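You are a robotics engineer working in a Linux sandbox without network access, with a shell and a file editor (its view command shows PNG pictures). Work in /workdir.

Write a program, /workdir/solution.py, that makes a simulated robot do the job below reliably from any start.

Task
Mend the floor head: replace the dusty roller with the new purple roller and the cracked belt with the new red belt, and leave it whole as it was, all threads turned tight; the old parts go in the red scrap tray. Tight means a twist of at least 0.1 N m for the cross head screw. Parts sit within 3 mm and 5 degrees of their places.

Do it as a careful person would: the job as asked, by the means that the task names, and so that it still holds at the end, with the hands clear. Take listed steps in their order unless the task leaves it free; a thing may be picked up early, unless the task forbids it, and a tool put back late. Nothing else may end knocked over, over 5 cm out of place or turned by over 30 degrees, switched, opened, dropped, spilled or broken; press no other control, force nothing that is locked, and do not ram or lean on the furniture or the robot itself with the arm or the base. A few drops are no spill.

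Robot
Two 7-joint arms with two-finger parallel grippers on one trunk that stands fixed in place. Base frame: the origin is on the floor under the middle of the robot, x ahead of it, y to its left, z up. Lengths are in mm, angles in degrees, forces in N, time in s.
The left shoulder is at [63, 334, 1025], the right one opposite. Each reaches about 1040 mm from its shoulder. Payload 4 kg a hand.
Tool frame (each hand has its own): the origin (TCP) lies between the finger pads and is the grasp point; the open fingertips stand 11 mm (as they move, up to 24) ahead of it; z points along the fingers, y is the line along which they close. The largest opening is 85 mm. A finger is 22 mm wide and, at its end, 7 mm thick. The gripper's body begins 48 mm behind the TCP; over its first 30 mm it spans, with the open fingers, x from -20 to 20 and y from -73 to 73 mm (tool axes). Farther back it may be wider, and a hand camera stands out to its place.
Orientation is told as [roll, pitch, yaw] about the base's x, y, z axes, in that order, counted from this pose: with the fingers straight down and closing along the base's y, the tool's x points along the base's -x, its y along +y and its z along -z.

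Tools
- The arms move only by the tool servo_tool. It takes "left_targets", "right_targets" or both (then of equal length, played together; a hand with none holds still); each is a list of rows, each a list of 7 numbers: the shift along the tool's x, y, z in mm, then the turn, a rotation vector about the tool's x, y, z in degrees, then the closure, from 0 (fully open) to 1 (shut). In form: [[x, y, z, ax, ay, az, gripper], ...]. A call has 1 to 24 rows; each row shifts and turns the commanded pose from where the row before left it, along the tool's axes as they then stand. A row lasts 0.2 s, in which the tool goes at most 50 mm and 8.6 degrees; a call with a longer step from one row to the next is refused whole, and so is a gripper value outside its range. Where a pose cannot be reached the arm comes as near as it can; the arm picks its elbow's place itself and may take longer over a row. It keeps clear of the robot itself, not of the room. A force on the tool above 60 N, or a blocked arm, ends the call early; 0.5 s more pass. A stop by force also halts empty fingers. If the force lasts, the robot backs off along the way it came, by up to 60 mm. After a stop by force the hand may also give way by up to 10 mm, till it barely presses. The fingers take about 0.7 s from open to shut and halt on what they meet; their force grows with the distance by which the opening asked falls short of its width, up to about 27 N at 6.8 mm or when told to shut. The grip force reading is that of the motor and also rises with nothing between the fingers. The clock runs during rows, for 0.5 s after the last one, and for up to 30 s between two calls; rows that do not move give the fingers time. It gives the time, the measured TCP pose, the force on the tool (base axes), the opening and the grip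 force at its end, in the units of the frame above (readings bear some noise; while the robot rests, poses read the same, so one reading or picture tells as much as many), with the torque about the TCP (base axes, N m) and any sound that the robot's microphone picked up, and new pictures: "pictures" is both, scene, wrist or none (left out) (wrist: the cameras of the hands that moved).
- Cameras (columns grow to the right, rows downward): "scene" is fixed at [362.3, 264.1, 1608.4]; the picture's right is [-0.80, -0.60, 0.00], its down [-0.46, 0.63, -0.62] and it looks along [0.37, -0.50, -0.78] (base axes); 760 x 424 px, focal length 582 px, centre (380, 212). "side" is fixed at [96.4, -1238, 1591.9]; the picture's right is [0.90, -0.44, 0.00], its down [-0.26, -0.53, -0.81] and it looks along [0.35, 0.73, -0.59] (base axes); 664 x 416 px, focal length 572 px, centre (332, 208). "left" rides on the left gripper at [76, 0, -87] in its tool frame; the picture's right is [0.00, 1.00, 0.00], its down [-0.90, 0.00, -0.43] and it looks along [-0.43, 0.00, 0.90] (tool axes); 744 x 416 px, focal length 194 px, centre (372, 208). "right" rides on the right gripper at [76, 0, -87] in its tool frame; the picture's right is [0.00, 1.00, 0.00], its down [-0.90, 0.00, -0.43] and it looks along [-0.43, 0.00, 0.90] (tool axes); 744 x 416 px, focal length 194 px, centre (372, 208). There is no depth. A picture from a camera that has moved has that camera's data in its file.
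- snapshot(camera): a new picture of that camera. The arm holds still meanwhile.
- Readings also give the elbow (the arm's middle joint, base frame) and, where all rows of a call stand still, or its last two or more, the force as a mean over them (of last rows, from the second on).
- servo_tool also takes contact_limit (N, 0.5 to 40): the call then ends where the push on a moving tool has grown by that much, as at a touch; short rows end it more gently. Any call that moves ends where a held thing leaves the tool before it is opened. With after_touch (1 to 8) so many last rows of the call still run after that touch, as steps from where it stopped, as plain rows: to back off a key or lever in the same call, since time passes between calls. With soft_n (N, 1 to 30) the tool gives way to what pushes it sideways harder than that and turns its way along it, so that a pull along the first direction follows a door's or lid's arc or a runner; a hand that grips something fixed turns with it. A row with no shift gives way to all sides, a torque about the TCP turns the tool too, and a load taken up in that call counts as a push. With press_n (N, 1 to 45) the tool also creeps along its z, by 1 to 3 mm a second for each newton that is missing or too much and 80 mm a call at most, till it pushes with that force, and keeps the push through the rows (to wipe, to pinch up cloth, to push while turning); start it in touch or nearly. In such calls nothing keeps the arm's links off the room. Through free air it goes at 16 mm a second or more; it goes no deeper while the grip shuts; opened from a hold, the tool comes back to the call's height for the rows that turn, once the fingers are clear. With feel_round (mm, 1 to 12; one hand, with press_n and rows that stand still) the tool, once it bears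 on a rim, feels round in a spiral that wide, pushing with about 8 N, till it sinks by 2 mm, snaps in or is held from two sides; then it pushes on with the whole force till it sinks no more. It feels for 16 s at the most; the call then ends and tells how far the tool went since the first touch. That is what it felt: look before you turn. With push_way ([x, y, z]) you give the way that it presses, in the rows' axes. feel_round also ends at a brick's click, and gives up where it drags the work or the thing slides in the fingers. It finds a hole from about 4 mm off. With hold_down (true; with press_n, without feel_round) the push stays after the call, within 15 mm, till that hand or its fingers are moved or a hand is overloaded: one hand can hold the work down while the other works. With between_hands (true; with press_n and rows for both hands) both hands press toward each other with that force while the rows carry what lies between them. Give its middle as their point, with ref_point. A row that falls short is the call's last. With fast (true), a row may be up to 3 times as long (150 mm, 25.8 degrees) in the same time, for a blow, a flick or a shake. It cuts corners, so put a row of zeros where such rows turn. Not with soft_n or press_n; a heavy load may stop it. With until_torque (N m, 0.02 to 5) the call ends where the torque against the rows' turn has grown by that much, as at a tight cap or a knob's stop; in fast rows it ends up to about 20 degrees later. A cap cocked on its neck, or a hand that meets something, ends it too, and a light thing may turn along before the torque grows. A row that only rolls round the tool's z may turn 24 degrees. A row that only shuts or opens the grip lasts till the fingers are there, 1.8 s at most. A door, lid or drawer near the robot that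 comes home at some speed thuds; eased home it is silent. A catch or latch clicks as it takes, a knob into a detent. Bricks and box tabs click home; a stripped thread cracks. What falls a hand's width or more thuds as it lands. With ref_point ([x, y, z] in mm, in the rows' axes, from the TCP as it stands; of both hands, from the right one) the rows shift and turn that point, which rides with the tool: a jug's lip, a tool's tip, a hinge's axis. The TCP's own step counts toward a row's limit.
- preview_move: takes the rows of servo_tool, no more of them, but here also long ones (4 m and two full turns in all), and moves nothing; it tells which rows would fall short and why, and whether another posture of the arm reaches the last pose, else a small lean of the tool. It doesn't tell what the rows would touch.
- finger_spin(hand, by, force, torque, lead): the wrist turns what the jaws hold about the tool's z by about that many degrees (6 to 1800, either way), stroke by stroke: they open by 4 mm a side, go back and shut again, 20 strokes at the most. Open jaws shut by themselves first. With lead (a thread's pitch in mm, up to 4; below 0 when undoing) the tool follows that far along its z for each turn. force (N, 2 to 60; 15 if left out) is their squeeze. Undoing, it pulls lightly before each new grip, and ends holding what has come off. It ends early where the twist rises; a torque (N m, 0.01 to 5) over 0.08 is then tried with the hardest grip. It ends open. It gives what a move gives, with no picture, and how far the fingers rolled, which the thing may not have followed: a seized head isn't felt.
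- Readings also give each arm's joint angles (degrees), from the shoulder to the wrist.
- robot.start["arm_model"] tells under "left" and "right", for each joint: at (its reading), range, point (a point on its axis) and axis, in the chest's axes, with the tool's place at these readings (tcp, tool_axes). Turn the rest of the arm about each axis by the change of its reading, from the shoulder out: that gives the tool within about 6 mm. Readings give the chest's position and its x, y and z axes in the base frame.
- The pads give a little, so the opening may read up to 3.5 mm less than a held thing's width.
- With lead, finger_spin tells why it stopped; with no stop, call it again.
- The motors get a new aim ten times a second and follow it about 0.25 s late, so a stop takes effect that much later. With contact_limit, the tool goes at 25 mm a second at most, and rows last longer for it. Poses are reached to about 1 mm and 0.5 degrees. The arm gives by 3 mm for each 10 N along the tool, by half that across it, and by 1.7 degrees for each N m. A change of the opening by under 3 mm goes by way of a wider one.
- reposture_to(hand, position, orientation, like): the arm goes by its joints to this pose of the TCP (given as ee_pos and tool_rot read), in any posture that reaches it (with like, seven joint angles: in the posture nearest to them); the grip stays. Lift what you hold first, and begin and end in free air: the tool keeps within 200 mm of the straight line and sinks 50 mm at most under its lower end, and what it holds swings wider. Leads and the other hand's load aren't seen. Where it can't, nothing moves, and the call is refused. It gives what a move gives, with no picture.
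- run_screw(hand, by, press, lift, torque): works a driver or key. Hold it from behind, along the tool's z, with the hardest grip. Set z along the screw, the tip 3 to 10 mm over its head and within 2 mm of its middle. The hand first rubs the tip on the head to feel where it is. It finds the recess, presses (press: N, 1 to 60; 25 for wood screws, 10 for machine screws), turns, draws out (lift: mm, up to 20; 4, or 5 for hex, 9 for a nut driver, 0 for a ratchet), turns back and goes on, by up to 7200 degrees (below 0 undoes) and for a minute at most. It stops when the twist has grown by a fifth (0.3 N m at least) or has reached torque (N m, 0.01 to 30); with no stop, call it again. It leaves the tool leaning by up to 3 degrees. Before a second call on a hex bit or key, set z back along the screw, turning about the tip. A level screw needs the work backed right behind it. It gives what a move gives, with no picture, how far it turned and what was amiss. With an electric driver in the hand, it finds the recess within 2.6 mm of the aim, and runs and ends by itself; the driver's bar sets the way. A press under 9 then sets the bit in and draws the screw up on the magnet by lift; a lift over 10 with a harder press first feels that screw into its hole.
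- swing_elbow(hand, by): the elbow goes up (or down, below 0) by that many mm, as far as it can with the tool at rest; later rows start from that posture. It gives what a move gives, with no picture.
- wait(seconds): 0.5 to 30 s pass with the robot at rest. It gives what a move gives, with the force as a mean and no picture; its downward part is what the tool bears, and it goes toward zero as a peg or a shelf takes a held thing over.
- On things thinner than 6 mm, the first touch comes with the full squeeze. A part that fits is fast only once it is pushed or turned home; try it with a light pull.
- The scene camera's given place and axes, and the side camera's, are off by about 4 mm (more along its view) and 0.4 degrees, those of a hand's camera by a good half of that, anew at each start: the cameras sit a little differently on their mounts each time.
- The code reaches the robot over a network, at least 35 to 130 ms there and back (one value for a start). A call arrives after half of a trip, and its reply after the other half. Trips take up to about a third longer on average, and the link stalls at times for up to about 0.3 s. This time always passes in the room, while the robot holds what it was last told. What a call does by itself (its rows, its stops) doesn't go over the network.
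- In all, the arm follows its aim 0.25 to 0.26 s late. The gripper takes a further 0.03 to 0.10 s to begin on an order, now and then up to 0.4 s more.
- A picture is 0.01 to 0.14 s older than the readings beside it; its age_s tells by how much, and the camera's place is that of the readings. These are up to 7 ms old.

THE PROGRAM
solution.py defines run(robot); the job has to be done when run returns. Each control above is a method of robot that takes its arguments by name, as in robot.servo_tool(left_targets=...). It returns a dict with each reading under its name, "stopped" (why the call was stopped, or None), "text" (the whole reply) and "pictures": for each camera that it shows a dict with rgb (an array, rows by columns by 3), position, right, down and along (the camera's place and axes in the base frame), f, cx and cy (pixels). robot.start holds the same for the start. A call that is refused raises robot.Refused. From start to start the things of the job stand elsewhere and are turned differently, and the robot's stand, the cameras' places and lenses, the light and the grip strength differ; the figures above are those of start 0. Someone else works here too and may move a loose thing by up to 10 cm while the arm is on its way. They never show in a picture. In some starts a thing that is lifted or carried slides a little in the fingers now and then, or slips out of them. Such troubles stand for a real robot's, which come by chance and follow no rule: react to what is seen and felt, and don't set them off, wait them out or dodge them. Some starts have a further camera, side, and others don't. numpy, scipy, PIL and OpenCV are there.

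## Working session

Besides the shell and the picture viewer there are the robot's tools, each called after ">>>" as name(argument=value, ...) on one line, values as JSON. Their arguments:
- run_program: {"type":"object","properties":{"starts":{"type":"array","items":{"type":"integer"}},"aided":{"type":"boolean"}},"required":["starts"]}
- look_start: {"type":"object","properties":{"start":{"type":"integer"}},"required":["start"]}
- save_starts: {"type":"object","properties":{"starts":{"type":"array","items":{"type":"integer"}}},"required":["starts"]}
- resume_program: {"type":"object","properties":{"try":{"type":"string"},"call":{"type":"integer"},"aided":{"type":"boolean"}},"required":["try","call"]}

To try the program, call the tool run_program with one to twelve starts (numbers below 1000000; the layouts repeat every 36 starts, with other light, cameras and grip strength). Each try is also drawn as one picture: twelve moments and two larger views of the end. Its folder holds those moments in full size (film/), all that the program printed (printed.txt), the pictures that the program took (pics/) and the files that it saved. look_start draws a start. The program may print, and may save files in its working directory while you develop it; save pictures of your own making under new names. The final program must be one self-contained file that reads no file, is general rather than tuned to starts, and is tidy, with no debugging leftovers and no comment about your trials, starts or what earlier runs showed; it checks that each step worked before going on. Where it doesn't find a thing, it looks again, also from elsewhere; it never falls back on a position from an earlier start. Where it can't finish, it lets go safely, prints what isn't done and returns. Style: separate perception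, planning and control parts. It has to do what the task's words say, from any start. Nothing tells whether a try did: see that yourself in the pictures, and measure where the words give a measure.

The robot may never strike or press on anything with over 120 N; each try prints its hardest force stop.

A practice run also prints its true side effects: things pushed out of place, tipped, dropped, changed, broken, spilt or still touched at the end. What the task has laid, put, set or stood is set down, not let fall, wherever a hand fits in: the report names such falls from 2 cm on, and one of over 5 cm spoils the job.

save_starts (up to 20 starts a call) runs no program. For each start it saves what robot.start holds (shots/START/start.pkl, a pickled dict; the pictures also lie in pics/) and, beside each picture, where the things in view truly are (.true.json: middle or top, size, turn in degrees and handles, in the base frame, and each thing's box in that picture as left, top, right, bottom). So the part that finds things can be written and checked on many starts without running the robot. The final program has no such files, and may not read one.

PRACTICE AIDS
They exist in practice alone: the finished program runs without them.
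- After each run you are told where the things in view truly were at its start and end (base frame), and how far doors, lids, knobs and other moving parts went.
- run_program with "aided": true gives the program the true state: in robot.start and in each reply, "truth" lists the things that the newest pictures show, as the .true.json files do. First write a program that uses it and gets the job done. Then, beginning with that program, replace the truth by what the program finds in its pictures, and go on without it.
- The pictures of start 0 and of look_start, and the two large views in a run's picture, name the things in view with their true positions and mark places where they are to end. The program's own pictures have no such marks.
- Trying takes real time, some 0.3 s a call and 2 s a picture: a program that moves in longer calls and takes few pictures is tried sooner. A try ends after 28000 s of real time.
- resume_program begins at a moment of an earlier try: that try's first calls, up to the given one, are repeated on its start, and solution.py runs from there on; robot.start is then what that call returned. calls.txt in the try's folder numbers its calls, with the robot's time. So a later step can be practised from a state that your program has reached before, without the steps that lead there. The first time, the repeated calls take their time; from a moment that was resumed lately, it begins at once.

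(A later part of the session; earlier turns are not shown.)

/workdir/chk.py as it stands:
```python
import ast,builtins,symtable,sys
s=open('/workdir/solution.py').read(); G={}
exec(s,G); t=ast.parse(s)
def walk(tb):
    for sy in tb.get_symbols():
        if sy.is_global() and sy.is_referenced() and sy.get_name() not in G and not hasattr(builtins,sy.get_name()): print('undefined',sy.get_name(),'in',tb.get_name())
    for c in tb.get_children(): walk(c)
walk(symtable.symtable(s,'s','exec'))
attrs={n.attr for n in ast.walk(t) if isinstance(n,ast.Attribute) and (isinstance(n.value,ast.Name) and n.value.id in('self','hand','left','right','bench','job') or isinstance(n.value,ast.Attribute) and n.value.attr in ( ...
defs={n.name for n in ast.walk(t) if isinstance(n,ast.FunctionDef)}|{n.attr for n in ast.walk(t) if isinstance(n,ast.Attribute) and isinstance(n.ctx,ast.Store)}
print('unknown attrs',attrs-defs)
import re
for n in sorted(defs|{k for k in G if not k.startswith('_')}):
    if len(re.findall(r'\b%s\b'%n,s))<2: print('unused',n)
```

```bash
cd /workdir; cat src/c_perception.py
```

```text
# ======================================================================================
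# Perception
# ======================================================================================

Fit = namedtuple("Fit", "pose share count")

# For each colour: a mix of the channels that falls across the thing's outline, and a test for its pixels.
COLOURS = {
    "red": ((1, -2, 1), lambda r, g, b: (r - np.maximum(g, b) > 0.25 * r + 4) & (r - 2 * g + b > 0.2 * r)),
    "yellow": ((0, 1, -1), lambda r, g, b: (g - b > 0.5 * g + 4) & (g > 0.66 * r) & (g < 1.05 * r)),
    "yellowish": ((0, 1, -1), lambda r, g, b: (g - b > 0.2 * g + 4) & (g > 0.6 * r) & (g < 1.05 * r)),
    "purple": ((1, -2, 1), lambda r, g, b: (b - g > 0.3 * b + 4) & (r - g > 0.08 * b) & (b > r)),
    "green": ((-1, 2, -1), lambda r, g, b: (g - r > 0.3 * g + 3) & (g - b > 0.15 * g)),
}


class View:
    """A hand camera's picture with the camera's pose and the boxes that may stand in its way."""

    def __init__(self, picture, hand, blockers):
        rgb = picture["rgb"].astype(np.float32)
        self.told = np.eye(4)
        self.told[:3] = np.column_stack([picture[key] for key in ("right", "down", "along", "position")])
        self.focal, self.centre = picture["f"], np.array([picture["cx"], picture["cy"]]) - 0.5
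        self.size = np.array(rgb.shape[1::-1])
        self.hand, self.tool, self.blockers = hand, hand.pose, blockers
        bright = rgb.max(2)
        greys = rgb[(np.ptp(rgb, axis=2) < 0.25 * bright) & (bright > 60) & (bright < 250)]
        cast = np.median(greys / greys.mean(1, keepdims=True), axis=0) if len(greys) else np.ones(3, np.float32)
        self.rgb = cv2.GaussianBlur(rgb / cast, (0, 0), 0.6)
        self.layers = {}

    @property
    def camera(self):
        return self.hand.base_fix @ self.told @ self.hand.mount_fix

    def layer(self, colour):
        """The colour's contrast picture and its mask."""
        if colour not in self.layers:
            mix, test = COLOURS[colour]
            mask = test(*cv2.split(self.rgb))
            if colour == "yellowish":
                mask &= ~wood(mask & (self.layer("yellow")[1] == 0))
            self.layers[colour] = self.rgb @ np.float32(mix), np.float32(mask)
        return self.layers[colour]

    def compare(self, earlier, level):
        """Add the layer of what has changed since an earlier view from the same place."""
        spots = self.on_level(np.indices(self.size).T.reshape(-1, 2), level).reshape(self.rgb.shape)
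        now, before = np.log(self.rgb + 12), np.log(sample(earlier.rgb, earlier.project(spots)) + 12)
        now -= np.median(now - before, axis=(0, 1))
        change = np.maximum(cv2.erode(before, None) - now, now - cv2.dilate(before, None)).max(2)
        change = ndimage.grey_closing(change, 3)
        self.layers["changed"] = 100 * change, np.float32(change > 0.2)

    def project(self, points):
        local = apply(inv(self.camera), points)
        return self.centre + self.focal * local[..., :2] / np.maximum(local[..., 2:], 5.0)

    def on_level(self, pixels, height):
        rays = np.c_[(pixels - self.centre) / self.focal, np.ones(len(pixels))] @ self.camera[:3, :3].T
        return place(self.camera) + rays * (height - self.camera[2, 3]) / np.minimum(rays[:, 2:], -1e-3)

    def shows(self, points, blockers=()):
        """Which of the points lie in the picture with nothing known in front of them."""
        pixels = self.project(points)
        shown = np.all((pixels > 3) & (pixels < self.size - 4), axis=1)
        for solid in [*self.blockers, *blockers]:
            into = inv(solid.pose)
            eye = apply(into, place(self.camera))
            rays = apply(into, points) - eye + 1e-9
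            first, second = (-solid.half - eye) / rays, (solid.half - eye) / rays
            enter, leave = np.minimum(first, second).max(1), np.maximum(first, second).min(1)
            shown &= ~((enter < leave) & (enter < 1) & (enter > 0))
        return shown


def wood(pale):
    """Those patches of pale yellow that are too large to be shaded sides of the cover."""
    labels, _ = ndimage.label(ndimage.binary_opening(pale, iterations=2))
    large = (labels > 0) & (np.bincount(labels.ravel())[labels] > 8000)
    return pale & ndimage.binary_dilation(large)


def sample(picture, pixels):
    pixels = np.float32(pixels)
    return cv2.remap(picture, pixels[..., 0], pixels[..., 1], cv2.INTER_LINEAR, borderMode=cv2.BORDER_REPLICATE)


def draw(view, parts, pose, zoom=1):
    """The silhouette of convex parts, and the corners round each part's own outline."""
    canvas = np.zeros(view.size[::-1] * zoom, np.uint8)
    pixels = np.float32(view.project(apply(pose, np.concatenate(parts))))
    rims = []
    for part, spots in zip(parts, np.split(pixels, np.cumsum([len(part) for part in parts]))):
        rim = cv2.convexHull(spots, returnPoints=False)[:, 0]
        cv2.fillConvexPoly(canvas, np.int32(np.round(spots[rim] * zoom * 16)), 1, shift=4)
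        rims.append(part[rim])
    return canvas, rims


def outline(view, parts, pose, blockers):
    """Points of a thing that lie on its visible silhouette, and their outward directions in the picture."""
    canvas, rims = draw(view, parts, pose, zoom=2)
    starts, ends = np.concatenate(rims), np.concatenate([np.roll(rim, -1, axis=0) for rim in rims])
    runs = view.project(apply(pose, ends)) - view.project(apply(pose, starts))
    lengths = np.clip(norm(runs, axis=1), 1e-6, 400)
    marks = np.interp(np.arange(1, lengths.sum(), 2.0), np.append(0, np.cumsum(lengths)), np.arange(len(runs) + 1))
    edge = np.minimum(marks.astype(int), len(runs) - 1)
    points = starts[edge] + (marks - edge)[:, None] * (ends - starts)[edge]
    normals = (runs[:, ::-1] * [1, -1] / np.maximum(norm(runs, axis=1), 1e-6)[:, None])[edge]
    shown = view.shows(apply(pose, points), blockers)
    points, normals = points[shown], normals[shown]
    beside = view.project(apply(pose, points))[:, None] + normals[:, None] * [[1.0], [2.5]]
    beside = np.int32(np.round(2 * beside))
    free = ~canvas[beside[..., 1], beside[..., 0]].any(1)
    return points[free], normals[free]


def edge_offsets(view, colour, pixels, normals, reach):
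    """How far along each normal the colour ends; nan where it does not."""
    contrast, mask = view.layer(colour)
    along = np.arange(-reach - 2.5, reach + 2.6, 0.5)
    lines = pixels[:, None] + along[:, None] * normals[:, None]
    profile, inside = sample(contrast, lines), sample(mask, lines)
    fall = profile[:, 3:-5] - profile[:, 5:-3]
    before, here, after = fall[:, :-2], fall[:, 1:-1], fall[:, 2:]
    usable = (here >= before) & (here >= after) & (here > 4) & (inside[:, 3:-7] > 0.3) & (inside[:, 10:] < 0.5)
    best = np.argmax(usable * np.sqrt(np.abs(here)) * np.exp(-(along[5:-5] / reach) ** 2), axis=1)
    pick = np.arange(len(best)), best
    peak = 0.25 * (before[pick] - after[pick]) / np.minimum(before[pick] - 2 * here[pick] + after[pick], -1e-6)
    return np.where(usable[pick], along[5:-5][best] + peak, np.nan)


def outline_errors(view, shape, pose, blockers, reach):
    """The outline's errors in pixels, and their slopes by the thing's pose and by the camera's mount."""
    errors, slopes = [np.zeros(0)], [np.zeros((0, 12))]
    to_camera = inv(view.camera) @ pose
    for patch in shape:
        points, normals = outline(view, patch.parts, pose, blockers)
        if len(points):
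            errors.append(edge_offsets(view, patch.colour, view.project(apply(pose, points)), normals, reach))
            local = apply(to_camera, points)
            grade = np.c_[normals, -(normals * local[:, :2]).sum(1) / local[:, 2]] * view.focal / local[:, 2:]
            own = grade @ to_camera[:3, :3]
            slopes.append(np.c_[own, np.radians(np.cross(points, own)), -grade, np.radians(np.cross(grade, local))])
    return np.concatenate(errors), np.concatenate(slopes)


def fit(views, kind, pose, spread, blockers=(), reach=10, calibrate=False):
    """Lay a thing's outline on the colour edges in the views.

    spread tells how far each of the six freedoms may leave the first guess.
    calibrate corrects the camera's mount as well.
    """
    hand, guess = views[0].hand, pose
    stiffness = 1 / np.maximum([*spread, *np.multiply(calibrate, [2.5, 2.5, 2.5, 0.25, 0.25, 0.25])], 1e-4) ** 2
    for span in (reach, reach, reach, 0.6 * reach, 0.6 * reach, 3, 3, 2, 2, 2):
        span = max(2, round(span))
        screens = [*blockers, *moved(kind.screens, pose)]
        found = [outline_errors(view, kind.shape, pose, screens, span) for view in views]
        errors, slopes = map(np.concatenate, zip(*found))
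        seen = ~np.isnan(errors)
        weighted = slopes[seen].T / (1 + (errors[seen] / (0.4 * span)) ** 2) ** 2
        gone = inv(guess) @ pose
        drift = np.concatenate([place(gone), rotvec(gone), place(hand.mount_fix), rotvec(hand.mount_fix)])
        drift[6:] *= calibrate
        step = np.linalg.solve(weighted @ slopes[seen] + np.diag(stiffness),
                               weighted @ errors[seen] - stiffness * drift)
        pose = pose @ nudge(step[:6])
        if calibrate:
            hand.mount_fix = hand.mount_fix @ nudge(step[6:])
    count = int((np.abs(errors[seen]) < 1.2).sum())
    return Fit(pose, count / max(len(errors), 1), count)


def merit(found):
    return found.count * found.share ** 2


def convincing(found):
    return found is not None and found.share > 0.5 and found.count > 50


def blobs(view, colour):
    """The pixels of each patch of a colour; small gaps are bridged."""
    mask = view.layer(colour)[1] > 0
    labels, count = ndimage.label(ndimage.binary_dilation(mask, iterations=3 if colour == "purple" else 1))
    patches = [np.argwhere(mask & (labels == label))[:, ::-1] for label in range(1, count + 1)]
    return [pixels[::1 + len(pixels) // 400] for pixels in patches if len(pixels) > 40]


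def overlap(view, patch, pose, blockers):
    """How well a patch's silhouette covers its colour and nothing more, from 0 to 1."""
    if not view.shows(apply(pose, [np.concatenate(patch.parts).mean(0)]), blockers)[0]:
        return 0.0
    canvas = draw(view, patch.parts, pose)[0]
    left, top, width, height = cv2.boundingRect(canvas)
    window = np.s_[max(top - 8, 0):top + height + 8, max(left - 8, 0):left + width + 8]
    drawn, seen = (cv2.GaussianBlur(np.float32(layer[window]), (0, 0), 2)
                   for layer in (canvas, view.layer(patch.colour)[1]))
    return np.minimum(drawn, seen).sum() / (np.maximum(drawn, seen)[drawn > 1e-3].sum() + 50)


def extent(kind):
    """The middle of a thing's coloured part and its lengths along its axes."""
    points = np.concatenate(kind.shape[0].parts)
    return (points.min(0) + points.max(0)) / 2, np.ptp(points, axis=0)


def tumbles(kind):
    """Poses over a level in which a fallen thing may have come to lie."""
    middle, lengths = extent(kind)
    sides = [turn(z=90)] if lengths.argmax() == 1 else [turn(x=angle) for angle in (0, 45, 90, 135)]
    for side, slope, height in itertools.product(sides, (-22, 0, 22), (10, 30, 50, 70)):
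        yield shift(z=height) @ turn(y=slope) @ side @ shift(*-middle)


def guesses(view, kind, rests):
    """Poses in which a thing that lies in one of some rests would give rise to a blob of the view."""
    middle, lengths = extent(kind)
    for pixels, rest in itertools.product(blobs(view, kind.colour), rests):
        spots = view.on_level(pixels, apply(rest, middle)[2])[:, :2]
        centre, sides, angle = cv2.minAreaRect(np.float32(spots))
        if 0.4 < max(sides) / lengths.max() < 3 and norm(centre - view.camera[:2, 3]) < 500:
            for yaw in angle + np.arange(0, 360, 90):
                pose = turn(z=yaw) @ rest
                yield shift(*(centre - apply(pose, middle)[:2])) @ pose


def search(views, kind, levels, blockers=(), last=None, fallen=False):
    """The best fit of a thing anywhere in the views, or None.

    The plate and the standing cover look alike from both ends, so they are taken to face about as they last did.
    """
    rests = [shift(z=level) @ rest for rest in (tumbles(kind) if fallen else kind.rests) for level in levels]
    poses = [pose for view in views for pose in guesses(view, kind, rests)]
    if last is not None and (kind is PLATE or kind is COVER):
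        poses = [pose for pose in poses if pose[:3, 0] @ last[:3, 0] > 0 or pose[2, 2] < 0.8]
    poses.sort(key=lambda pose: -sum(overlap(view, patch, pose, blockers) for view in views for patch in kind.shape))
    chosen = []
    for pose in poses:
        if len(chosen) < (50 if fallen else 12) and all(max(apart(pose, other)) > 10 + 5 * fallen for other in chosen):
            chosen.append(pose)
    fits = (fit(views, kind, pose, freedoms(kind, pose, fallen), blockers) for pose in chosen)
    return max(fits, key=merit, default=None)


def freedoms(kind, pose, fallen):
    """How far a lying thing may be from a guess, in its own axes. The plate's thin stripe hardly tells its height."""
    if fallen:
        return [15, 15, 15, 10, 0 if extent(kind)[1].argmax() == 1 else 10, 10]
    upright = np.abs(pose[2, :3]) > 0.7
    return [*np.where(upright, 0 if kind is PLATE else 5, 20), *np.where(upright, 10, 0.02)]


def bristle_match(view, pose):
    """How well the roller's bristle rows lie on their colours and break up the purple of its body."""
    eye = apply(inv(pose), place(view.camera))[::2]
    purple = view.layer("purple")[0]
    body = np.percentile(sample(purple, view.project(apply(pose, bristle_tufts(0) * [0, 1, 0]))), 70) + 1
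    match = 0.0
    for row, colour in enumerate((None, "yellow", "green")):
        tufts = bristle_tufts(row)
        rays = (eye - tufts[:, ::2]) / norm(eye - tufts[:, ::2], axis=1, keepdims=True)
        in_line = np.abs(tufts[:, 0] * rays[:, 1] - tufts[:, 2] * rays[:, 0]) < 11
        in_front = (tufts[:, ::2] * rays).sum(1) > 0
        shown, pixels = view.shows(apply(pose, tufts)), view.project(apply(pose, tufts))
        match += 2 * (0.6 - np.clip(sample(purple, pixels).ravel() / body, 0, 1))[shown & in_line & in_front].sum()
        if colour:
            match += (sample(view.layer(colour)[1], pixels).ravel() - 0.5)[shown & (in_front | ~in_line)].sum()
    return match


def rolled(views, pose, flips=(0, 180)):
    """Turn a fitted roller end for end and about its axis till its bristle rows match."""
    def match(candidate):
        return sum(bristle_match(view, candidate) for view in views)

    pose = max((pose @ turn(z=flip) @ turn(y=roll) for flip in flips for roll in range(0, 360, 4)), key=match)
    return max((pose @ turn(y=roll) for roll in np.arange(-4, 4.1, 0.5)), key=match)


def toppled(views, pose, blockers):
    """The cover is nearly square across: of all ways to turn it within its outline, take the cleanest fit."""
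    middle = shift(0, -2, -19)
    poses = [pose @ middle @ turn(x=side) @ turn(z=end) @ inv(middle) for side in range(0, 360, 90) for end in (0, 180)]
    fits = (fit(views, COVER, each, freedoms(COVER, each, True), blockers) for each in poses)
    return max(fits, key=lambda found: merit(found) * found.share ** 4).pose


def aimed_by_bit(view, pose):
    """Swing the held driver's pose about its grip till the bit is where it shows against the yellow cover."""
    along, across = np.meshgrid(np.arange(-20, 24, 0.1), np.arange(-8, 8.1, 0.2), indexing="ij")
    rgb = sample(view.rgb, view.project(apply(pose, DRIVER_TIP + np.dstack([along, across, 0 * along]))))
    yellow = (rgb[..., 1] - rgb[..., 2]) / (rgb[..., 1] + 1)
    steel = yellow < 0.6 * np.percentile(yellow, 70)
    widths = steel.sum(1)
    full = np.median(widths[-50:])
    narrow = np.flatnonzero(widths < 9)
    if not 15 < full < 50 or not len(narrow):
        return None
    x, y = along[narrow[-1], 0] - BIT_POINT, across[narrow[-1]:][steel[narrow[-1]:]].mean()
    return pose @ turn(*np.degrees(np.array([-y, x]) / DRIVER_TIP[2]))


def locate(views, kind, table, blockers, last, fallen):
    """The pose of a thing that lies about, or None; last is where it was last known to be."""
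    fits = [search(views, kind, [table], blockers, last, fallen)]
    if last is not None and kind is not PLATE and not fallen:
        fits.append(fit(views, kind, last, (10, 10, 10, 3, 3 * (kind is not ROLLER), 5), blockers))
    found = max(filter(convincing, fits), key=merit, default=None)
    if found is None:
        return None
    if kind is DRIVER:
        return fit(views, kind, shift(*place(found.pose)), (10, 10, 5, 0, 0, 0), blockers).pose
    if kind is COVER and found.pose[2, 2] < 0.8:
        return toppled(views, found.pose, blockers)
    return rolled(views, found.pose) if kind is ROLLER else found.pose


def still_there(view, kind, pose, table, blockers):
    """Whether a view shows a thing at a pose, and not better anywhere else."""
    here = fit([view], kind, pose, (1.5, 1.5, 1.5, 0, 0, 0), blockers, reach=4)
    elsewhere = search([view], kind, [table], blockers, pose)
    if convincing(elsewhere) and apart(elsewhere.pose, pose)[0] > 15 and merit(elsewhere) > 1.3 * merit(here):
        return False
    return here.share > 0.35


def in_fingers(view, holder):
    """The fit of a held thing. It may have slid and swung between the pads; a pinched one may also sit askew."""
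    kind, pads = holder.load.kind, holder.pose @ shift(z=FINGERTIP - 6)
    grip = inv(pads) @ holder.load_pose
    held = kind._replace(shape=[Patch(colour, [apply(grip, part) for part in parts]) for colour, parts in kind.shape],
                         screens=moved(kind.screens, grip))
    sideways = float(view.hand is holder and kind is not PLATE)
    deep, askew = 3 * (kind is not PLATE), 3 * holder.pinching
    starts = ((0, 0), (-30, 0), (-12, 0), (12, 0), (30, 0), (0, -20), (0, -8), (0, 8), (0, 20))
    fits = [fit([view], held, pads @ shift(x=slide) @ turn(y=swing), (6, sideways, deep, askew, 5, askew))
            for slide, swing in starts if kind is not PLATE or not slide]
    best = max(fits, key=lambda found: merit(found) * (1.15 if found is fits[0] else 1))
    centred = shift(y=0 if holder.pinching else -(inv(pads) @ best.pose)[1, 3])
    if kind is ROLLER:
        grip = inv(best.pose) @ rolled([view], best.pose @ grip, flips=(0,))
    return best._replace(pose=best.pose @ centred @ grip)


def driver_in_fingers(view, last):
    """The held driver's pose, or None: its body tells how deep it sits in the fingers, its bit how it leans."""
    def refined(pose, depths):
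        fits = (fit([view], DRIVER, pose @ shift(z=depth), (0.1, 0.5, 6, 0, 0, 0)) for depth in depths)
        return aimed_by_bit(view, max(fits, key=merit).pose)

    for swing in (0, -4, 4, -8, 8, -12, 12, -16, 16):
        rough = refined(last @ turn(y=swing), (0, -6, 6, 12))
        if rough is not None:
            fine = refined(rough, (0,))
            return rough if fine is None else fine
    return None


def bare_table(views, points, blockers, before):
    """Which points on the table are free of wood, mats and the like in some view; unseen ones stay as before."""
    bare, seen = np.zeros((2, *before.shape), bool)
    for view in views:
        rgb = sample(view.rgb, view.project(points))
        tint = np.ptp(rgb, axis=2)
        plain = (tint < 0.25 * rgb.max(2)) | (rgb[..., 1] - rgb.min(2) < 0.25 * tint)
        shown = view.shows(points.reshape(-1, 3), blockers).reshape(before.shape)
        bare |= plain & shown
        seen |= shown
    return ndimage.binary_opening(np.where(seen, bare, before))
```

```bash
cd /workdir && ls; wc -l src/*.py; cat final.py; cat h.py | head -120
```

```text
chk.py
dv.py
ed.py
final.py
h.py
ho.sh
ik.py
last.sh
lg.sh
lib0.py
mk.py
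mont.py
pics
rect.py
runs
sb.sh
scr.py
shots
sm.sh
solution.py
src
start0
t1.py
t10.py
t11.py
t12.py
t13.py
t14.py
t15.py
t2.py
t20.py
t21.py
t22.py
t23.py
t24.py
t25.py
t26.py
t3.py
t4.py
t5.py
t6.py
t7.py
t8.py
t9.py
truth_tab.py
x.py
   91 src/a_head.py
  151 src/b_shapes.py
  375 src/c_perception.py
  346 src/d_planning.py
  177 src/e_control.py
  856 src/f_job.py
   83 src/x_dev.py
 2079 total
import re
from dv import src
s=''.join(l for l in src(*'abcdef').splitlines(True) if not re.match(r'\s*note\(',l))
open('solution.py','w').write(s.rstrip('\n')+'\n'); compile(s,'s','exec')

def fresh(job,S):
    for h in (job.left,job.right): h.aim=h.pose; h.closure=1-min(h.width,85)/85
    if job.driver_home is not None: job.bench.fixtures=moved(HEAD.solids,job.bench.head)+moved([DRIVER_STAND],job.driver_home)
    return S
def fcover(job,S):
    fresh(job,S); job.bench.fallen.add(COVER.name); return S

def sinks(job,S):
    for o in ((0,0),(1,0),(0,-1),(-1,0),(0,1),(0,0),(-2,0),(-1,1),(-1,-1),(0,0),(-1,0),(0,0)):
        note('OFFSET',o,job.sink_driver(*o)); job.right.shove(z=job.driver_home[2,3]+85-job.right.load_pose[2,3],pace=8)
    job.return_driver()

def nudgeit(job,S):
    fresh(job,S); job.bench.note(BELT,job.bench.head@BELT_SEAT); job.nudge_belt_home()

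def sinks2(job,S):
    for o in ((0,0),(0,0),(1.5,0),(0,-1.5),(-1.5,0),(0,1.5),(0,0)):
        note('OFFSET',o,job.sink_driver(*o)); job.right.shove(z=job.driver_home[2,3]+85-job.right.load_pose[2,3],pace=8)
    job.return_driver()

def unfit(job,S):
    f=Job.roller_sits_right; c=itertools.count(1)
    Job.roller_sits_right=lambda s: f(s) and next(c)!=2
    return S

def leaning(job,S):
    global roller_grasps
    f=roller_grasps; c=itertools.count()
    roller_grasps=lambda pose: f(pose) if next(c) else [g for g in f(pose) if (pose@g.tool)[0,2]>0.25]
    return S

def pitch28(job,S):
    global cover_grasps
    f=cover_grasps
    cover_grasps=lambda pose: [g for g in f(pose) if (pose@g.tool)[0,2]>0.4]
    return S

def pitch15(job,S):
    global cover_grasps
    f=cover_grasps
    cover_grasps=lambda pose: [g for g in f(pose) if (pose@g.tool)[0,2]>0.2 and (pose@g.tool)[1,2]>0.15]
    return S

def wedge_setup(job):
    fresh(job,None); b=job.bench
    b.note(PLATE,b.head@PLATE_REST); b.note(COVER,shift(644,-38,760)); b.note_fall(ROLLER,b.pose(ROLLER))
    job.tight=[False]*4

def wedged(job,S):
    wedge_setup(job); hand=job.right
    pose=job.find(ROLLER); level,roll=unrolled(pose); note('IN HEAD',place(inv(job.bench.head)@pose),rotvec(level),roll)
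    for lean,opening,aside in ((-17,50,0),(-17,41,0),(-24,41,0),(-28,41,0),(-32,41,0),(-28,44,0),(-32,44,0),(-36,42,0)):
        target=level@shift(y=ROLLER_HOLD)@turn(y=lean)@shift(x=aside)@turn(z=90)@DOWN@shift(z=-18.5)
        start,*way=(target@shift(z=-back) for back in (75,45,28,0))
        hand.spread(opening); job.travel(hand,start)
        t=hand.home_in(*way,pace=5,touch=3)
        note('TRY',lean,opening,aside,t,place(inv(target)@hand.pose),hand.reading('contact_force'),hand.reading('moment'),hand.width,'model gap %.1f'%job.bench.clearance(approach(target,opening),ROLLER))
        job.look(hand); note(_tru(ROLLER))
        hand.move(start,pace=8)

def wedged2(job,S):
    wedge_setup(job)
    return [S[0]]+S[7:]

def _dropper(job,left,span):
    rng=np.random.default_rng(int(abs(job.link.reply['right_ee_pos'][0]*1000+job.link.reply['left_ee_pos'][1]*10)))
    cnt={}; grip=Hand.grip; play=Hand.play
    def grip2(self,kind,pose,width):
        grip(self,kind,pose,width)
        if self.side=='right':
            cnt.clear()
            if left.get(kind.name): cnt.update(n=int(rng.integers(*span[kind.name])),k=kind.name)
    def play2(self,poses,**o):
        if self.side=='right' and self.load and cnt.get('k')==self.load.kind.name:
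            if cnt['n']<len(poses):
                n=cnt['n']; left[cnt.pop('k')]-=1
                rows=self.rows(poses[:n+1]+[poses[n]]*3)
                for r in rows['right_targets'][max(n-1,0):]: r[6]=1-(self.width+9)/85
                self.link.act('servo_tool',**rows); self.aim=poses[n]
                note('DROP',self.load.kind.name,place(self.load_pose))
                self.link.act('servo_tool',**self.rows([self.aim]))
                raise Setback('the DROP of '+self.load.kind.name)
            cnt['n']-=len(poses)
        return play(self,poses,**o)
    Hand.grip=grip2; Hand.play=play2

def drops(job,S):
    _dropper(job,{OLD_ROLLER.name:1,ROLLER.name:1},{OLD_ROLLER.name:(8,36),ROLLER.name:(8,22)})
    return S
```

```bash
cd /workdir && python final.py && python chk.py; diff /tmp/solution_104.py solution.py
```

```text
undefined y in top
undefined angle in top
undefined solid in top
undefined part in top
undefined stops in top
undefined x in top
undefined yaw in top
unknown attrs set()
922c922
<     """Best round the roller's middle, leaning with its end blocks as far as the table allows."""
---
>     """Best round the roller's middle, leaning with its end blocks; close to a wall, leaning far and barely open."""
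925c925,926
<     for y, lean, pitch, yaw in itertools.product((0, -45, 45), (square, -17, -8, 0, 8, 17), (0, -25, 25), (90, 270)):
---
>     leans = [(lean, 50) for lean in (square, -17, -8, 0, 8, 17)] + [(-34, 43), (34, 43)]
>     for y, (lean, opening), pitch, yaw in itertools.product((0, -45, 45), leans, (0, -25, 25), (90, 270)):
929c930
<         grasps.append(Grasp(tool, 50, ROLLER_WIDTH, cost))
---
>         grasps.append(Grasp(tool, opening, ROLLER_WIDTH, cost))
```

```bash
cd /workdir && cat src/c_perception.py
```

```text
# ======================================================================================
# Perception
# ======================================================================================

Fit = namedtuple("Fit", "pose share count")

# For each colour: a mix of the channels that falls across the thing's outline, and a test for its pixels.
COLOURS = {
    "red": ((1, -2, 1), lambda r, g, b: (r - np.maximum(g, b) > 0.25 * r + 4) & (r - 2 * g + b > 0.2 * r)),
    "yellow": ((0, 1, -1), lambda r, g, b: (g - b > 0.5 * g + 4) & (g > 0.66 * r) & (g < 1.05 * r)),
    "yellowish": ((0, 1, -1), lambda r, g, b: (g - b > 0.2 * g + 4) & (g > 0.6 * r) & (g < 1.05 * r)),
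    "purple": ((1, -2, 1), lambda r, g, b: (b - g > 0.3 * b + 4) & (r - g > 0.08 * b) & (b > r)),
    "green": ((-1, 2, -1), lambda r, g, b: (g - r > 0.3 * g + 3) & (g - b > 0.15 * g)),
}


class View:
    """A hand camera's picture with the camera's pose and the boxes that may stand in its way."""

    def __init__(self, picture, hand, blockers):
        rgb = picture["rgb"].astype(np.float32)
        self.told = np.eye(4)
        self.told[:3] = np.column_stack([picture[key] for key in ("right", "down", "along", "position")])
        self.focal, self.centre = picture["f"], np.array([picture["cx"], picture["cy"]]) - 0.5
        self.size = np.array(rgb.shape[1::-1])
        self.hand, self.tool, self.blockers = hand, hand.pose, blockers
        bright = rgb.max(2)
        greys = rgb[(np.ptp(rgb, axis=2) < 0.25 * bright) & (bright > 60) & (bright < 250)]
        cast = np.median(greys / greys.mean(1, keepdims=True), axis=0) if len(greys) else np.ones(3, np.float32)
        self.rgb = cv2.GaussianBlur(rgb / cast, (0, 0), 0.6)
        self.layers = {}

    @property
    def camera(self):
        return self.hand.base_fix @ self.told @ self.hand.mount_fix

    def layer(self, colour):
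        """The colour's contrast picture and its mask."""
        if colour not in self.layers:
            mix, test = COLOURS[colour]
            mask = test(*cv2.split(self.rgb))
            if colour == "yellowish":
                mask &= ~wood(mask & (self.layer("yellow")[1] == 0))
            self.layers[colour] = self.rgb @ np.float32(mix), np.float32(mask)
        return self.layers[colour]

    def compare(self, earlier, level):
        """Add the layer of what has changed since an earlier view from the same place."""
        spots = self.on_level(np.indices(self.size).T.reshape(-1, 2), level).reshape(self.rgb.shape)
        now, before = np.log(self.rgb + 12), np.log(sample(earlier.rgb, earlier.project(spots)) + 12)
        now -= np.median(now - before, axis=(0, 1))
        change = np.maximum(cv2.erode(before, None) - now, now - cv2.dilate(before, None)).max(2)
        change = ndimage.grey_closing(change, 3)
        self.layers["changed"] = 100 * change, np.float32(change > 0.2)

    def project(self, points):
        local = apply(inv(self.camera), points)
        return self.centre + self.focal * local[..., :2] / np.maximum(local[..., 2:], 5.0)

    def on_level(self, pixels, height):
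        rays = np.c_[(pixels - self.centre) / self.focal, np.ones(len(pixels))] @ self.camera[:3, :3].T
        return place(self.camera) + rays * (height - self.camera[2, 3]) / np.minimum(rays[:, 2:], -1e-3)

    def shows(self, points, blockers=()):
        """Which of the points lie in the picture with nothing known in front of them."""
        pixels = self.project(points)
        shown = np.all((pixels > 3) & (pixels < self.size - 4), axis=1)
        for solid in [*self.blockers, *blockers]:
            into = inv(solid.pose)
            eye = apply(into, place(self.camera))
            rays = apply(into, points) - eye + 1e-9
            first, second = (-solid.half - eye) / rays, (solid.half - eye) / rays
            enter, leave = np.minimum(first, second).max(1), np.maximum(first, second).min(1)
            shown &= ~((enter < leave) & (enter < 1) & (enter > 0))
        return shown


def wood(pale):
    """Those patches of pale yellow that are too large to be shaded sides of the cover."""
    labels, _ = ndimage.label(ndimage.binary_opening(pale, iterations=2))
    large = (labels > 0) & (np.bincount(labels.ravel())[labels] > 8000)
    return pale & ndimage.binary_dilation(large)


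def sample(picture, pixels):
    pixels = np.float32(pixels)
    return cv2.remap(picture, pixels[..., 0], pixels[..., 1], cv2.INTER_LINEAR, borderMode=cv2.BORDER_REPLICATE)


def draw(view, parts, pose, zoom=1):
    """The silhouette of convex parts, and the corners round each part's own outline."""
    canvas = np.zeros(view.size[::-1] * zoom, np.uint8)
    pixels = np.float32(view.project(apply(pose, np.concatenate(parts))))
    rims = []
    for part, spots in zip(parts, np.split(pixels, np.cumsum([len(part) for part in parts]))):
        rim = cv2.convexHull(spots, returnPoints=False)[:, 0]
        cv2.fillConvexPoly(canvas, np.int32(np.round(spots[rim] * zoom * 16)), 1, shift=4)
        rims.append(part[rim])
    return canvas, rims


def outline(view, parts, pose, blockers):
    """Points of a thing that lie on its visible silhouette, and their outward directions in the picture."""
    canvas, rims = draw(view, parts, pose, zoom=2)
    starts, ends = np.concatenate(rims), np.concatenate([np.roll(rim, -1, axis=0) for rim in rims])
    runs = view.project(apply(pose, ends)) - view.project(apply(pose, starts))
    lengths = np.clip(norm(runs, axis=1), 1e-6, 400)
    marks = np.interp(np.arange(1, lengths.sum(), 2.0), np.append(0, np.cumsum(lengths)), np.arange(len(runs) + 1))
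    edge = np.minimum(marks.astype(int), len(runs) - 1)
    points = starts[edge] + (marks - edge)[:, None] * (ends - starts)[edge]
    normals = (runs[:, ::-1] * [1, -1] / np.maximum(norm(runs, axis=1), 1e-6)[:, None])[edge]
    shown = view.shows(apply(pose, points), blockers)
    points, normals = points[shown], normals[shown]
    beside = view.project(apply(pose, points))[:, None] + normals[:, None] * [[1.0], [2.5]]
    beside = np.int32(np.round(2 * beside))
    free = ~canvas[beside[..., 1], beside[..., 0]].any(1)
    return points[free], normals[free]


def edge_offsets(view, colour, pixels, normals, reach):
    """How far along each normal the colour ends; nan where it does not."""
    contrast, mask = view.layer(colour)
    along = np.arange(-reach - 2.5, reach + 2.6, 0.5)
    lines = pixels[:, None] + along[:, None] * normals[:, None]
    profile, inside = sample(contrast, lines), sample(mask, lines)
    fall = profile[:, 3:-5] - profile[:, 5:-3]
    before, here, after = fall[:, :-2], fall[:, 1:-1], fall[:, 2:]
    usable = (here >= before) & (here >= after) & (here > 4) & (inside[:, 3:-7] > 0.3) & (inside[:, 10:] < 0.5)
    best = np.argmax(usable * np.sqrt(np.abs(here)) * np.exp(-(along[5:-5] / reach) ** 2), axis=1)
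    pick = np.arange(len(best)), best
    peak = 0.25 * (before[pick] - after[pick]) / np.minimum(before[pick] - 2 * here[pick] + after[pick], -1e-6)
    return np.where(usable[pick], along[5:-5][best] + peak, np.nan)


def outline_errors(view, shape, pose, blockers, reach):
    """The outline's errors in pixels, and their slopes by the thing's pose and by the camera's mount."""
    errors, slopes = [np.zeros(0)], [np.zeros((0, 12))]
    to_camera = inv(view.camera) @ pose
    for patch in shape:
        points, normals = outline(view, patch.parts, pose, blockers)
        if len(points):
            errors.append(edge_offsets(view, patch.colour, view.project(apply(pose, points)), normals, reach))
            local = apply(to_camera, points)
            grade = np.c_[normals, -(normals * local[:, :2]).sum(1) / local[:, 2]] * view.focal / local[:, 2:]
            own = grade @ to_camera[:3, :3]
            slopes.append(np.c_[own, np.radians(np.cross(points, own)), -grade, np.radians(np.cross(grade, local))])
    return np.concatenate(errors), np.concatenate(slopes)


def fit(views, kind, pose, spread, blockers=(), reach=10, calibrate=False):
    """Lay a thing's outline on the colour edges in the views.

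    spread tells how far each of the six freedoms may leave the first guess.
    calibrate corrects the camera's mount as well.
    """
    hand, guess = views[0].hand, pose
    stiffness = 1 / np.maximum([*spread, *np.multiply(calibrate, [2.5, 2.5, 2.5, 0.25, 0.25, 0.25])], 1e-4) ** 2
    for span in (reach, reach, reach, 0.6 * reach, 0.6 * reach, 3, 3, 2, 2, 2):
        span = max(2, round(span))
        screens = [*blockers, *moved(kind.screens, pose)]
        found = [outline_errors(view, kind.shape, pose, screens, span) for view in views]
        errors, slopes = map(np.concatenate, zip(*found))
        seen = ~np.isnan(errors)
        weighted = slopes[seen].T / (1 + (errors[seen] / (0.4 * span)) ** 2) ** 2
        gone = inv(guess) @ pose
        drift = np.concatenate([place(gone), rotvec(gone), place(hand.mount_fix), rotvec(hand.mount_fix)])
        drift[6:] *= calibrate
        step = np.linalg.solve(weighted @ slopes[seen] + np.diag(stiffness),
                               weighted @ errors[seen] - stiffness * drift)
        pose = pose @ nudge(step[:6])
        if calibrate:
            hand.mount_fix = hand.mount_fix @ nudge(step[6:])
    count = int((np.abs(errors[seen]) < 1.2).sum())
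    return Fit(pose, count / max(len(errors), 1), count)


def merit(found):
    return found.count * found.share ** 2


def convincing(found):
    return found is not None and found.share > 0.5 and found.count > 50


def blobs(view, colour):
    """The pixels of each patch of a colour; small gaps are bridged."""
    mask = view.layer(colour)[1] > 0
    labels, count = ndimage.label(ndimage.binary_dilation(mask, iterations=3 if colour == "purple" else 1))
    patches = [np.argwhere(mask & (labels == label))[:, ::-1] for label in range(1, count + 1)]
    return [pixels[::1 + len(pixels) // 400] for pixels in patches if len(pixels) > 40]


def overlap(view, patch, pose, blockers):
    """How well a patch's silhouette covers its colour and nothing more, from 0 to 1."""
    if not view.shows(apply(pose, [np.concatenate(patch.parts).mean(0)]), blockers)[0]:
        return 0.0
    canvas = draw(view, patch.parts, pose)[0]
    left, top, width, height = cv2.boundingRect(canvas)
    window = np.s_[max(top - 8, 0):top + height + 8, max(left - 8, 0):left + width + 8]
    drawn, seen = (cv2.GaussianBlur(np.float32(layer[window]), (0, 0), 2)
                   for layer in (canvas, view.layer(patch.colour)[1]))
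    return np.minimum(drawn, seen).sum() / (np.maximum(drawn, seen)[drawn > 1e-3].sum() + 50)


def extent(kind):
    """The middle of a thing's coloured part and its lengths along its axes."""
    points = np.concatenate(kind.shape[0].parts)
    return (points.min(0) + points.max(0)) / 2, np.ptp(points, axis=0)


def tumbles(kind):
    """Poses over a level in which a fallen thing may have come to lie."""
    middle, lengths = extent(kind)
    sides = [turn(z=90)] if lengths.argmax() == 1 else [turn(x=angle) for angle in (0, 45, 90, 135)]
    for side, slope, height in itertools.product(sides, (-22, 0, 22), (10, 30, 50, 70)):
        yield shift(z=height) @ turn(y=slope) @ side @ shift(*-middle)


def guesses(view, kind, rests):
    """Poses in which a thing that lies in one of some rests would give rise to a blob of the view."""
    middle, lengths = extent(kind)
    for pixels, rest in itertools.product(blobs(view, kind.colour), rests):
        spots = view.on_level(pixels, apply(rest, middle)[2])[:, :2]
        centre, sides, angle = cv2.minAreaRect(np.float32(spots))
        if 0.4 < max(sides) / lengths.max() < 3 and norm(centre - view.camera[:2, 3]) < 500:
            for yaw in angle + np.arange(0, 360, 90):
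                pose = turn(z=yaw) @ rest
                yield shift(*(centre - apply(pose, middle)[:2])) @ pose


def search(views, kind, levels, blockers=(), last=None, fallen=False):
    """The best fit of a thing anywhere in the views, or None.

    The plate and the standing cover look alike from both ends, so they are taken to face about as they last did.
    """
    rests = [shift(z=level) @ rest for rest in (tumbles(kind) if fallen else kind.rests) for level in levels]
    poses = [pose for view in views for pose in guesses(view, kind, rests)]
    if last is not None and (kind is PLATE or kind is COVER):
        poses = [pose for pose in poses if pose[:3, 0] @ last[:3, 0] > 0 or pose[2, 2] < 0.8]
    poses.sort(key=lambda pose: -sum(overlap(view, patch, pose, blockers) for view in views for patch in kind.shape))
    chosen = []
    for pose in poses:
        if len(chosen) < (50 if fallen else 12) and all(max(apart(pose, other)) > 10 + 5 * fallen for other in chosen):
            chosen.append(pose)
    fits = (fit(views, kind, pose, freedoms(kind, pose, fallen), blockers) for pose in chosen)
    return max(fits, key=merit, default=None)


def freedoms(kind, pose, fallen):
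    """How far a lying thing may be from a guess, in its own axes. The plate's thin stripe hardly tells its height."""
    if fallen:
        return [15, 15, 15, 10, 0 if extent(kind)[1].argmax() == 1 else 10, 10]
    upright = np.abs(pose[2, :3]) > 0.7
    return [*np.where(upright, 0 if kind is PLATE else 5, 20), *np.where(upright, 10, 0.02)]


def bristle_match(view, pose):
    """How well the roller's bristle rows lie on their colours and break up the purple of its body."""
    eye = apply(inv(pose), place(view.camera))[::2]
    purple = view.layer("purple")[0]
    body = np.percentile(sample(purple, view.project(apply(pose, bristle_tufts(0) * [0, 1, 0]))), 70) + 1
    match = 0.0
    for row, colour in enumerate((None, "yellow", "green")):
        tufts = bristle_tufts(row)
        rays = (eye - tufts[:, ::2]) / norm(eye - tufts[:, ::2], axis=1, keepdims=True)
        in_line = np.abs(tufts[:, 0] * rays[:, 1] - tufts[:, 2] * rays[:, 0]) < 11
        in_front = (tufts[:, ::2] * rays).sum(1) > 0
        shown, pixels = view.shows(apply(pose, tufts)), view.project(apply(pose, tufts))
        match += 2 * (0.6 - np.clip(sample(purple, pixels).ravel() / body, 0, 1))[shown & in_line & in_front].sum()
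        if colour:
            match += (sample(view.layer(colour)[1], pixels).ravel() - 0.5)[shown & (in_front | ~in_line)].sum()
    return match


def rolled(views, pose, flips=(0, 180)):
    """Turn a fitted roller end for end and about its axis till its bristle rows match."""
    def match(candidate):
        return sum(bristle_match(view, candidate) for view in views)

    pose = max((pose @ turn(z=flip) @ turn(y=roll) for flip in flips for roll in range(0, 360, 4)), key=match)
    return max((pose @ turn(y=roll) for roll in np.arange(-4, 4.1, 0.5)), key=match)


def toppled(views, pose, blockers):
    """The cover is nearly square across: of all ways to turn it within its outline, take the cleanest fit."""
    middle = shift(0, -2, -19)
    poses = [pose @ middle @ turn(x=side) @ turn(z=end) @ inv(middle) for side in range(0, 360, 90) for end in (0, 180)]
    fits = (fit(views, COVER, each, freedoms(COVER, each, True), blockers) for each in poses)
    return max(fits, key=lambda found: merit(found) * found.share ** 4).pose


def aimed_by_bit(view, pose):
    """Swing the held driver's pose about its grip till the bit is where it shows against the yellow cover."""
    along, across = np.meshgrid(np.arange(-20, 24, 0.1), np.arange(-8, 8.1, 0.2), indexing="ij")
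    rgb = sample(view.rgb, view.project(apply(pose, DRIVER_TIP + np.dstack([along, across, 0 * along]))))
    yellow = (rgb[..., 1] - rgb[..., 2]) / (rgb[..., 1] + 1)
    steel = yellow < 0.6 * np.percentile(yellow, 70)
    widths = steel.sum(1)
    full = np.median(widths[-50:])
    narrow = np.flatnonzero(widths < 9)
    if not 15 < full < 50 or not len(narrow):
        return None
    x, y = along[narrow[-1], 0] - BIT_POINT, across[narrow[-1]:][steel[narrow[-1]:]].mean()
    return pose @ turn(*np.degrees(np.array([-y, x]) / DRIVER_TIP[2]))


def locate(views, kind, table, blockers, last, fallen):
    """The pose of a thing that lies about, or None; last is where it was last known to be."""
    fits = [search(views, kind, [table], blockers, last, fallen)]
    if last is not None and kind is not PLATE and not fallen:
        fits.append(fit(views, kind, last, (10, 10, 10, 3, 3 * (kind is not ROLLER), 5), blockers))
    found = max(filter(convincing, fits), key=merit, default=None)
    if found is None:
        return None
    if kind is DRIVER:
        return fit(views, kind, shift(*place(found.pose)), (10, 10, 5, 0, 0, 0), blockers).pose
    if kind is COVER and found.pose[2, 2] < 0.8:
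        return toppled(views, found.pose, blockers)
    return rolled(views, found.pose) if kind is ROLLER else found.pose


def still_there(view, kind, pose, table, blockers):
    """Whether a view shows a thing at a pose, and not better anywhere else."""
    here = fit([view], kind, pose, (1.5, 1.5, 1.5, 0, 0, 0), blockers, reach=4)
    elsewhere = search([view], kind, [table], blockers, pose)
    if convincing(elsewhere) and apart(elsewhere.pose, pose)[0] > 15 and merit(elsewhere) > 1.3 * merit(here):
        return False
    return here.share > 0.35


def in_fingers(view, holder):
    """The fit of a held thing. It may have slid and swung between the pads; a pinched one may also sit askew."""
    kind, pads = holder.load.kind, holder.pose @ shift(z=FINGERTIP - 6)
    grip = inv(pads) @ holder.load_pose
    held = kind._replace(shape=[Patch(colour, [apply(grip, part) for part in parts]) for colour, parts in kind.shape],
                         screens=moved(kind.screens, grip))
    sideways = float(view.hand is holder and kind is not PLATE)
    deep, askew = 3 * (kind is not PLATE), 3 * holder.pinching
    starts = ((0, 0), (-30, 0), (-12, 0), (12, 0), (30, 0), (0, -20), (0, -8), (0, 8), (0, 20))
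    fits = [fit([view], held, pads @ shift(x=slide) @ turn(y=swing), (6, sideways, deep, askew, 5, askew))
            for slide, swing in starts if kind is not PLATE or not slide]
    best = max(fits, key=lambda found: merit(found) * (1.15 if found is fits[0] else 1))
    centred = shift(y=0 if holder.pinching else -(inv(pads) @ best.pose)[1, 3])
    if kind is ROLLER:
        grip = inv(best.pose) @ rolled([view], best.pose @ grip, flips=(0,))
    return best._replace(pose=best.pose @ centred @ grip)


def driver_in_fingers(view, last):
    """The held driver's pose, or None: its body tells how deep it sits in the fingers, its bit how it leans."""
    def refined(pose, depths):
        fits = (fit([view], DRIVER, pose @ shift(z=depth), (0.1, 0.5, 6, 0, 0, 0)) for depth in depths)
        return aimed_by_bit(view, max(fits, key=merit).pose)

    for swing in (0, -4, 4, -8, 8, -12, 12, -16, 16):
        rough = refined(last @ turn(y=swing), (0, -6, 6, 12))
        if rough is not None:
            fine = refined(rough, (0,))
            return rough if fine is None else fine
    return None


def bare_table(views, points, blockers, before):
    """Which points on the table are free of wood, mats and the like in some view; unseen ones stay as before."""
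    bare, seen = np.zeros((2, *before.shape), bool)
    for view in views:
        rgb = sample(view.rgb, view.project(points))
        tint = np.ptp(rgb, axis=2)
        plain = (tint < 0.25 * rgb.max(2)) | (rgb[..., 1] - rgb.min(2) < 0.25 * tint)
        shown = view.shows(points.reshape(-1, 3), blockers).reshape(before.shape)
        bare |= plain & shown
        seen |= shown
    return ndimage.binary_opening(np.where(seen, bare, before))
```

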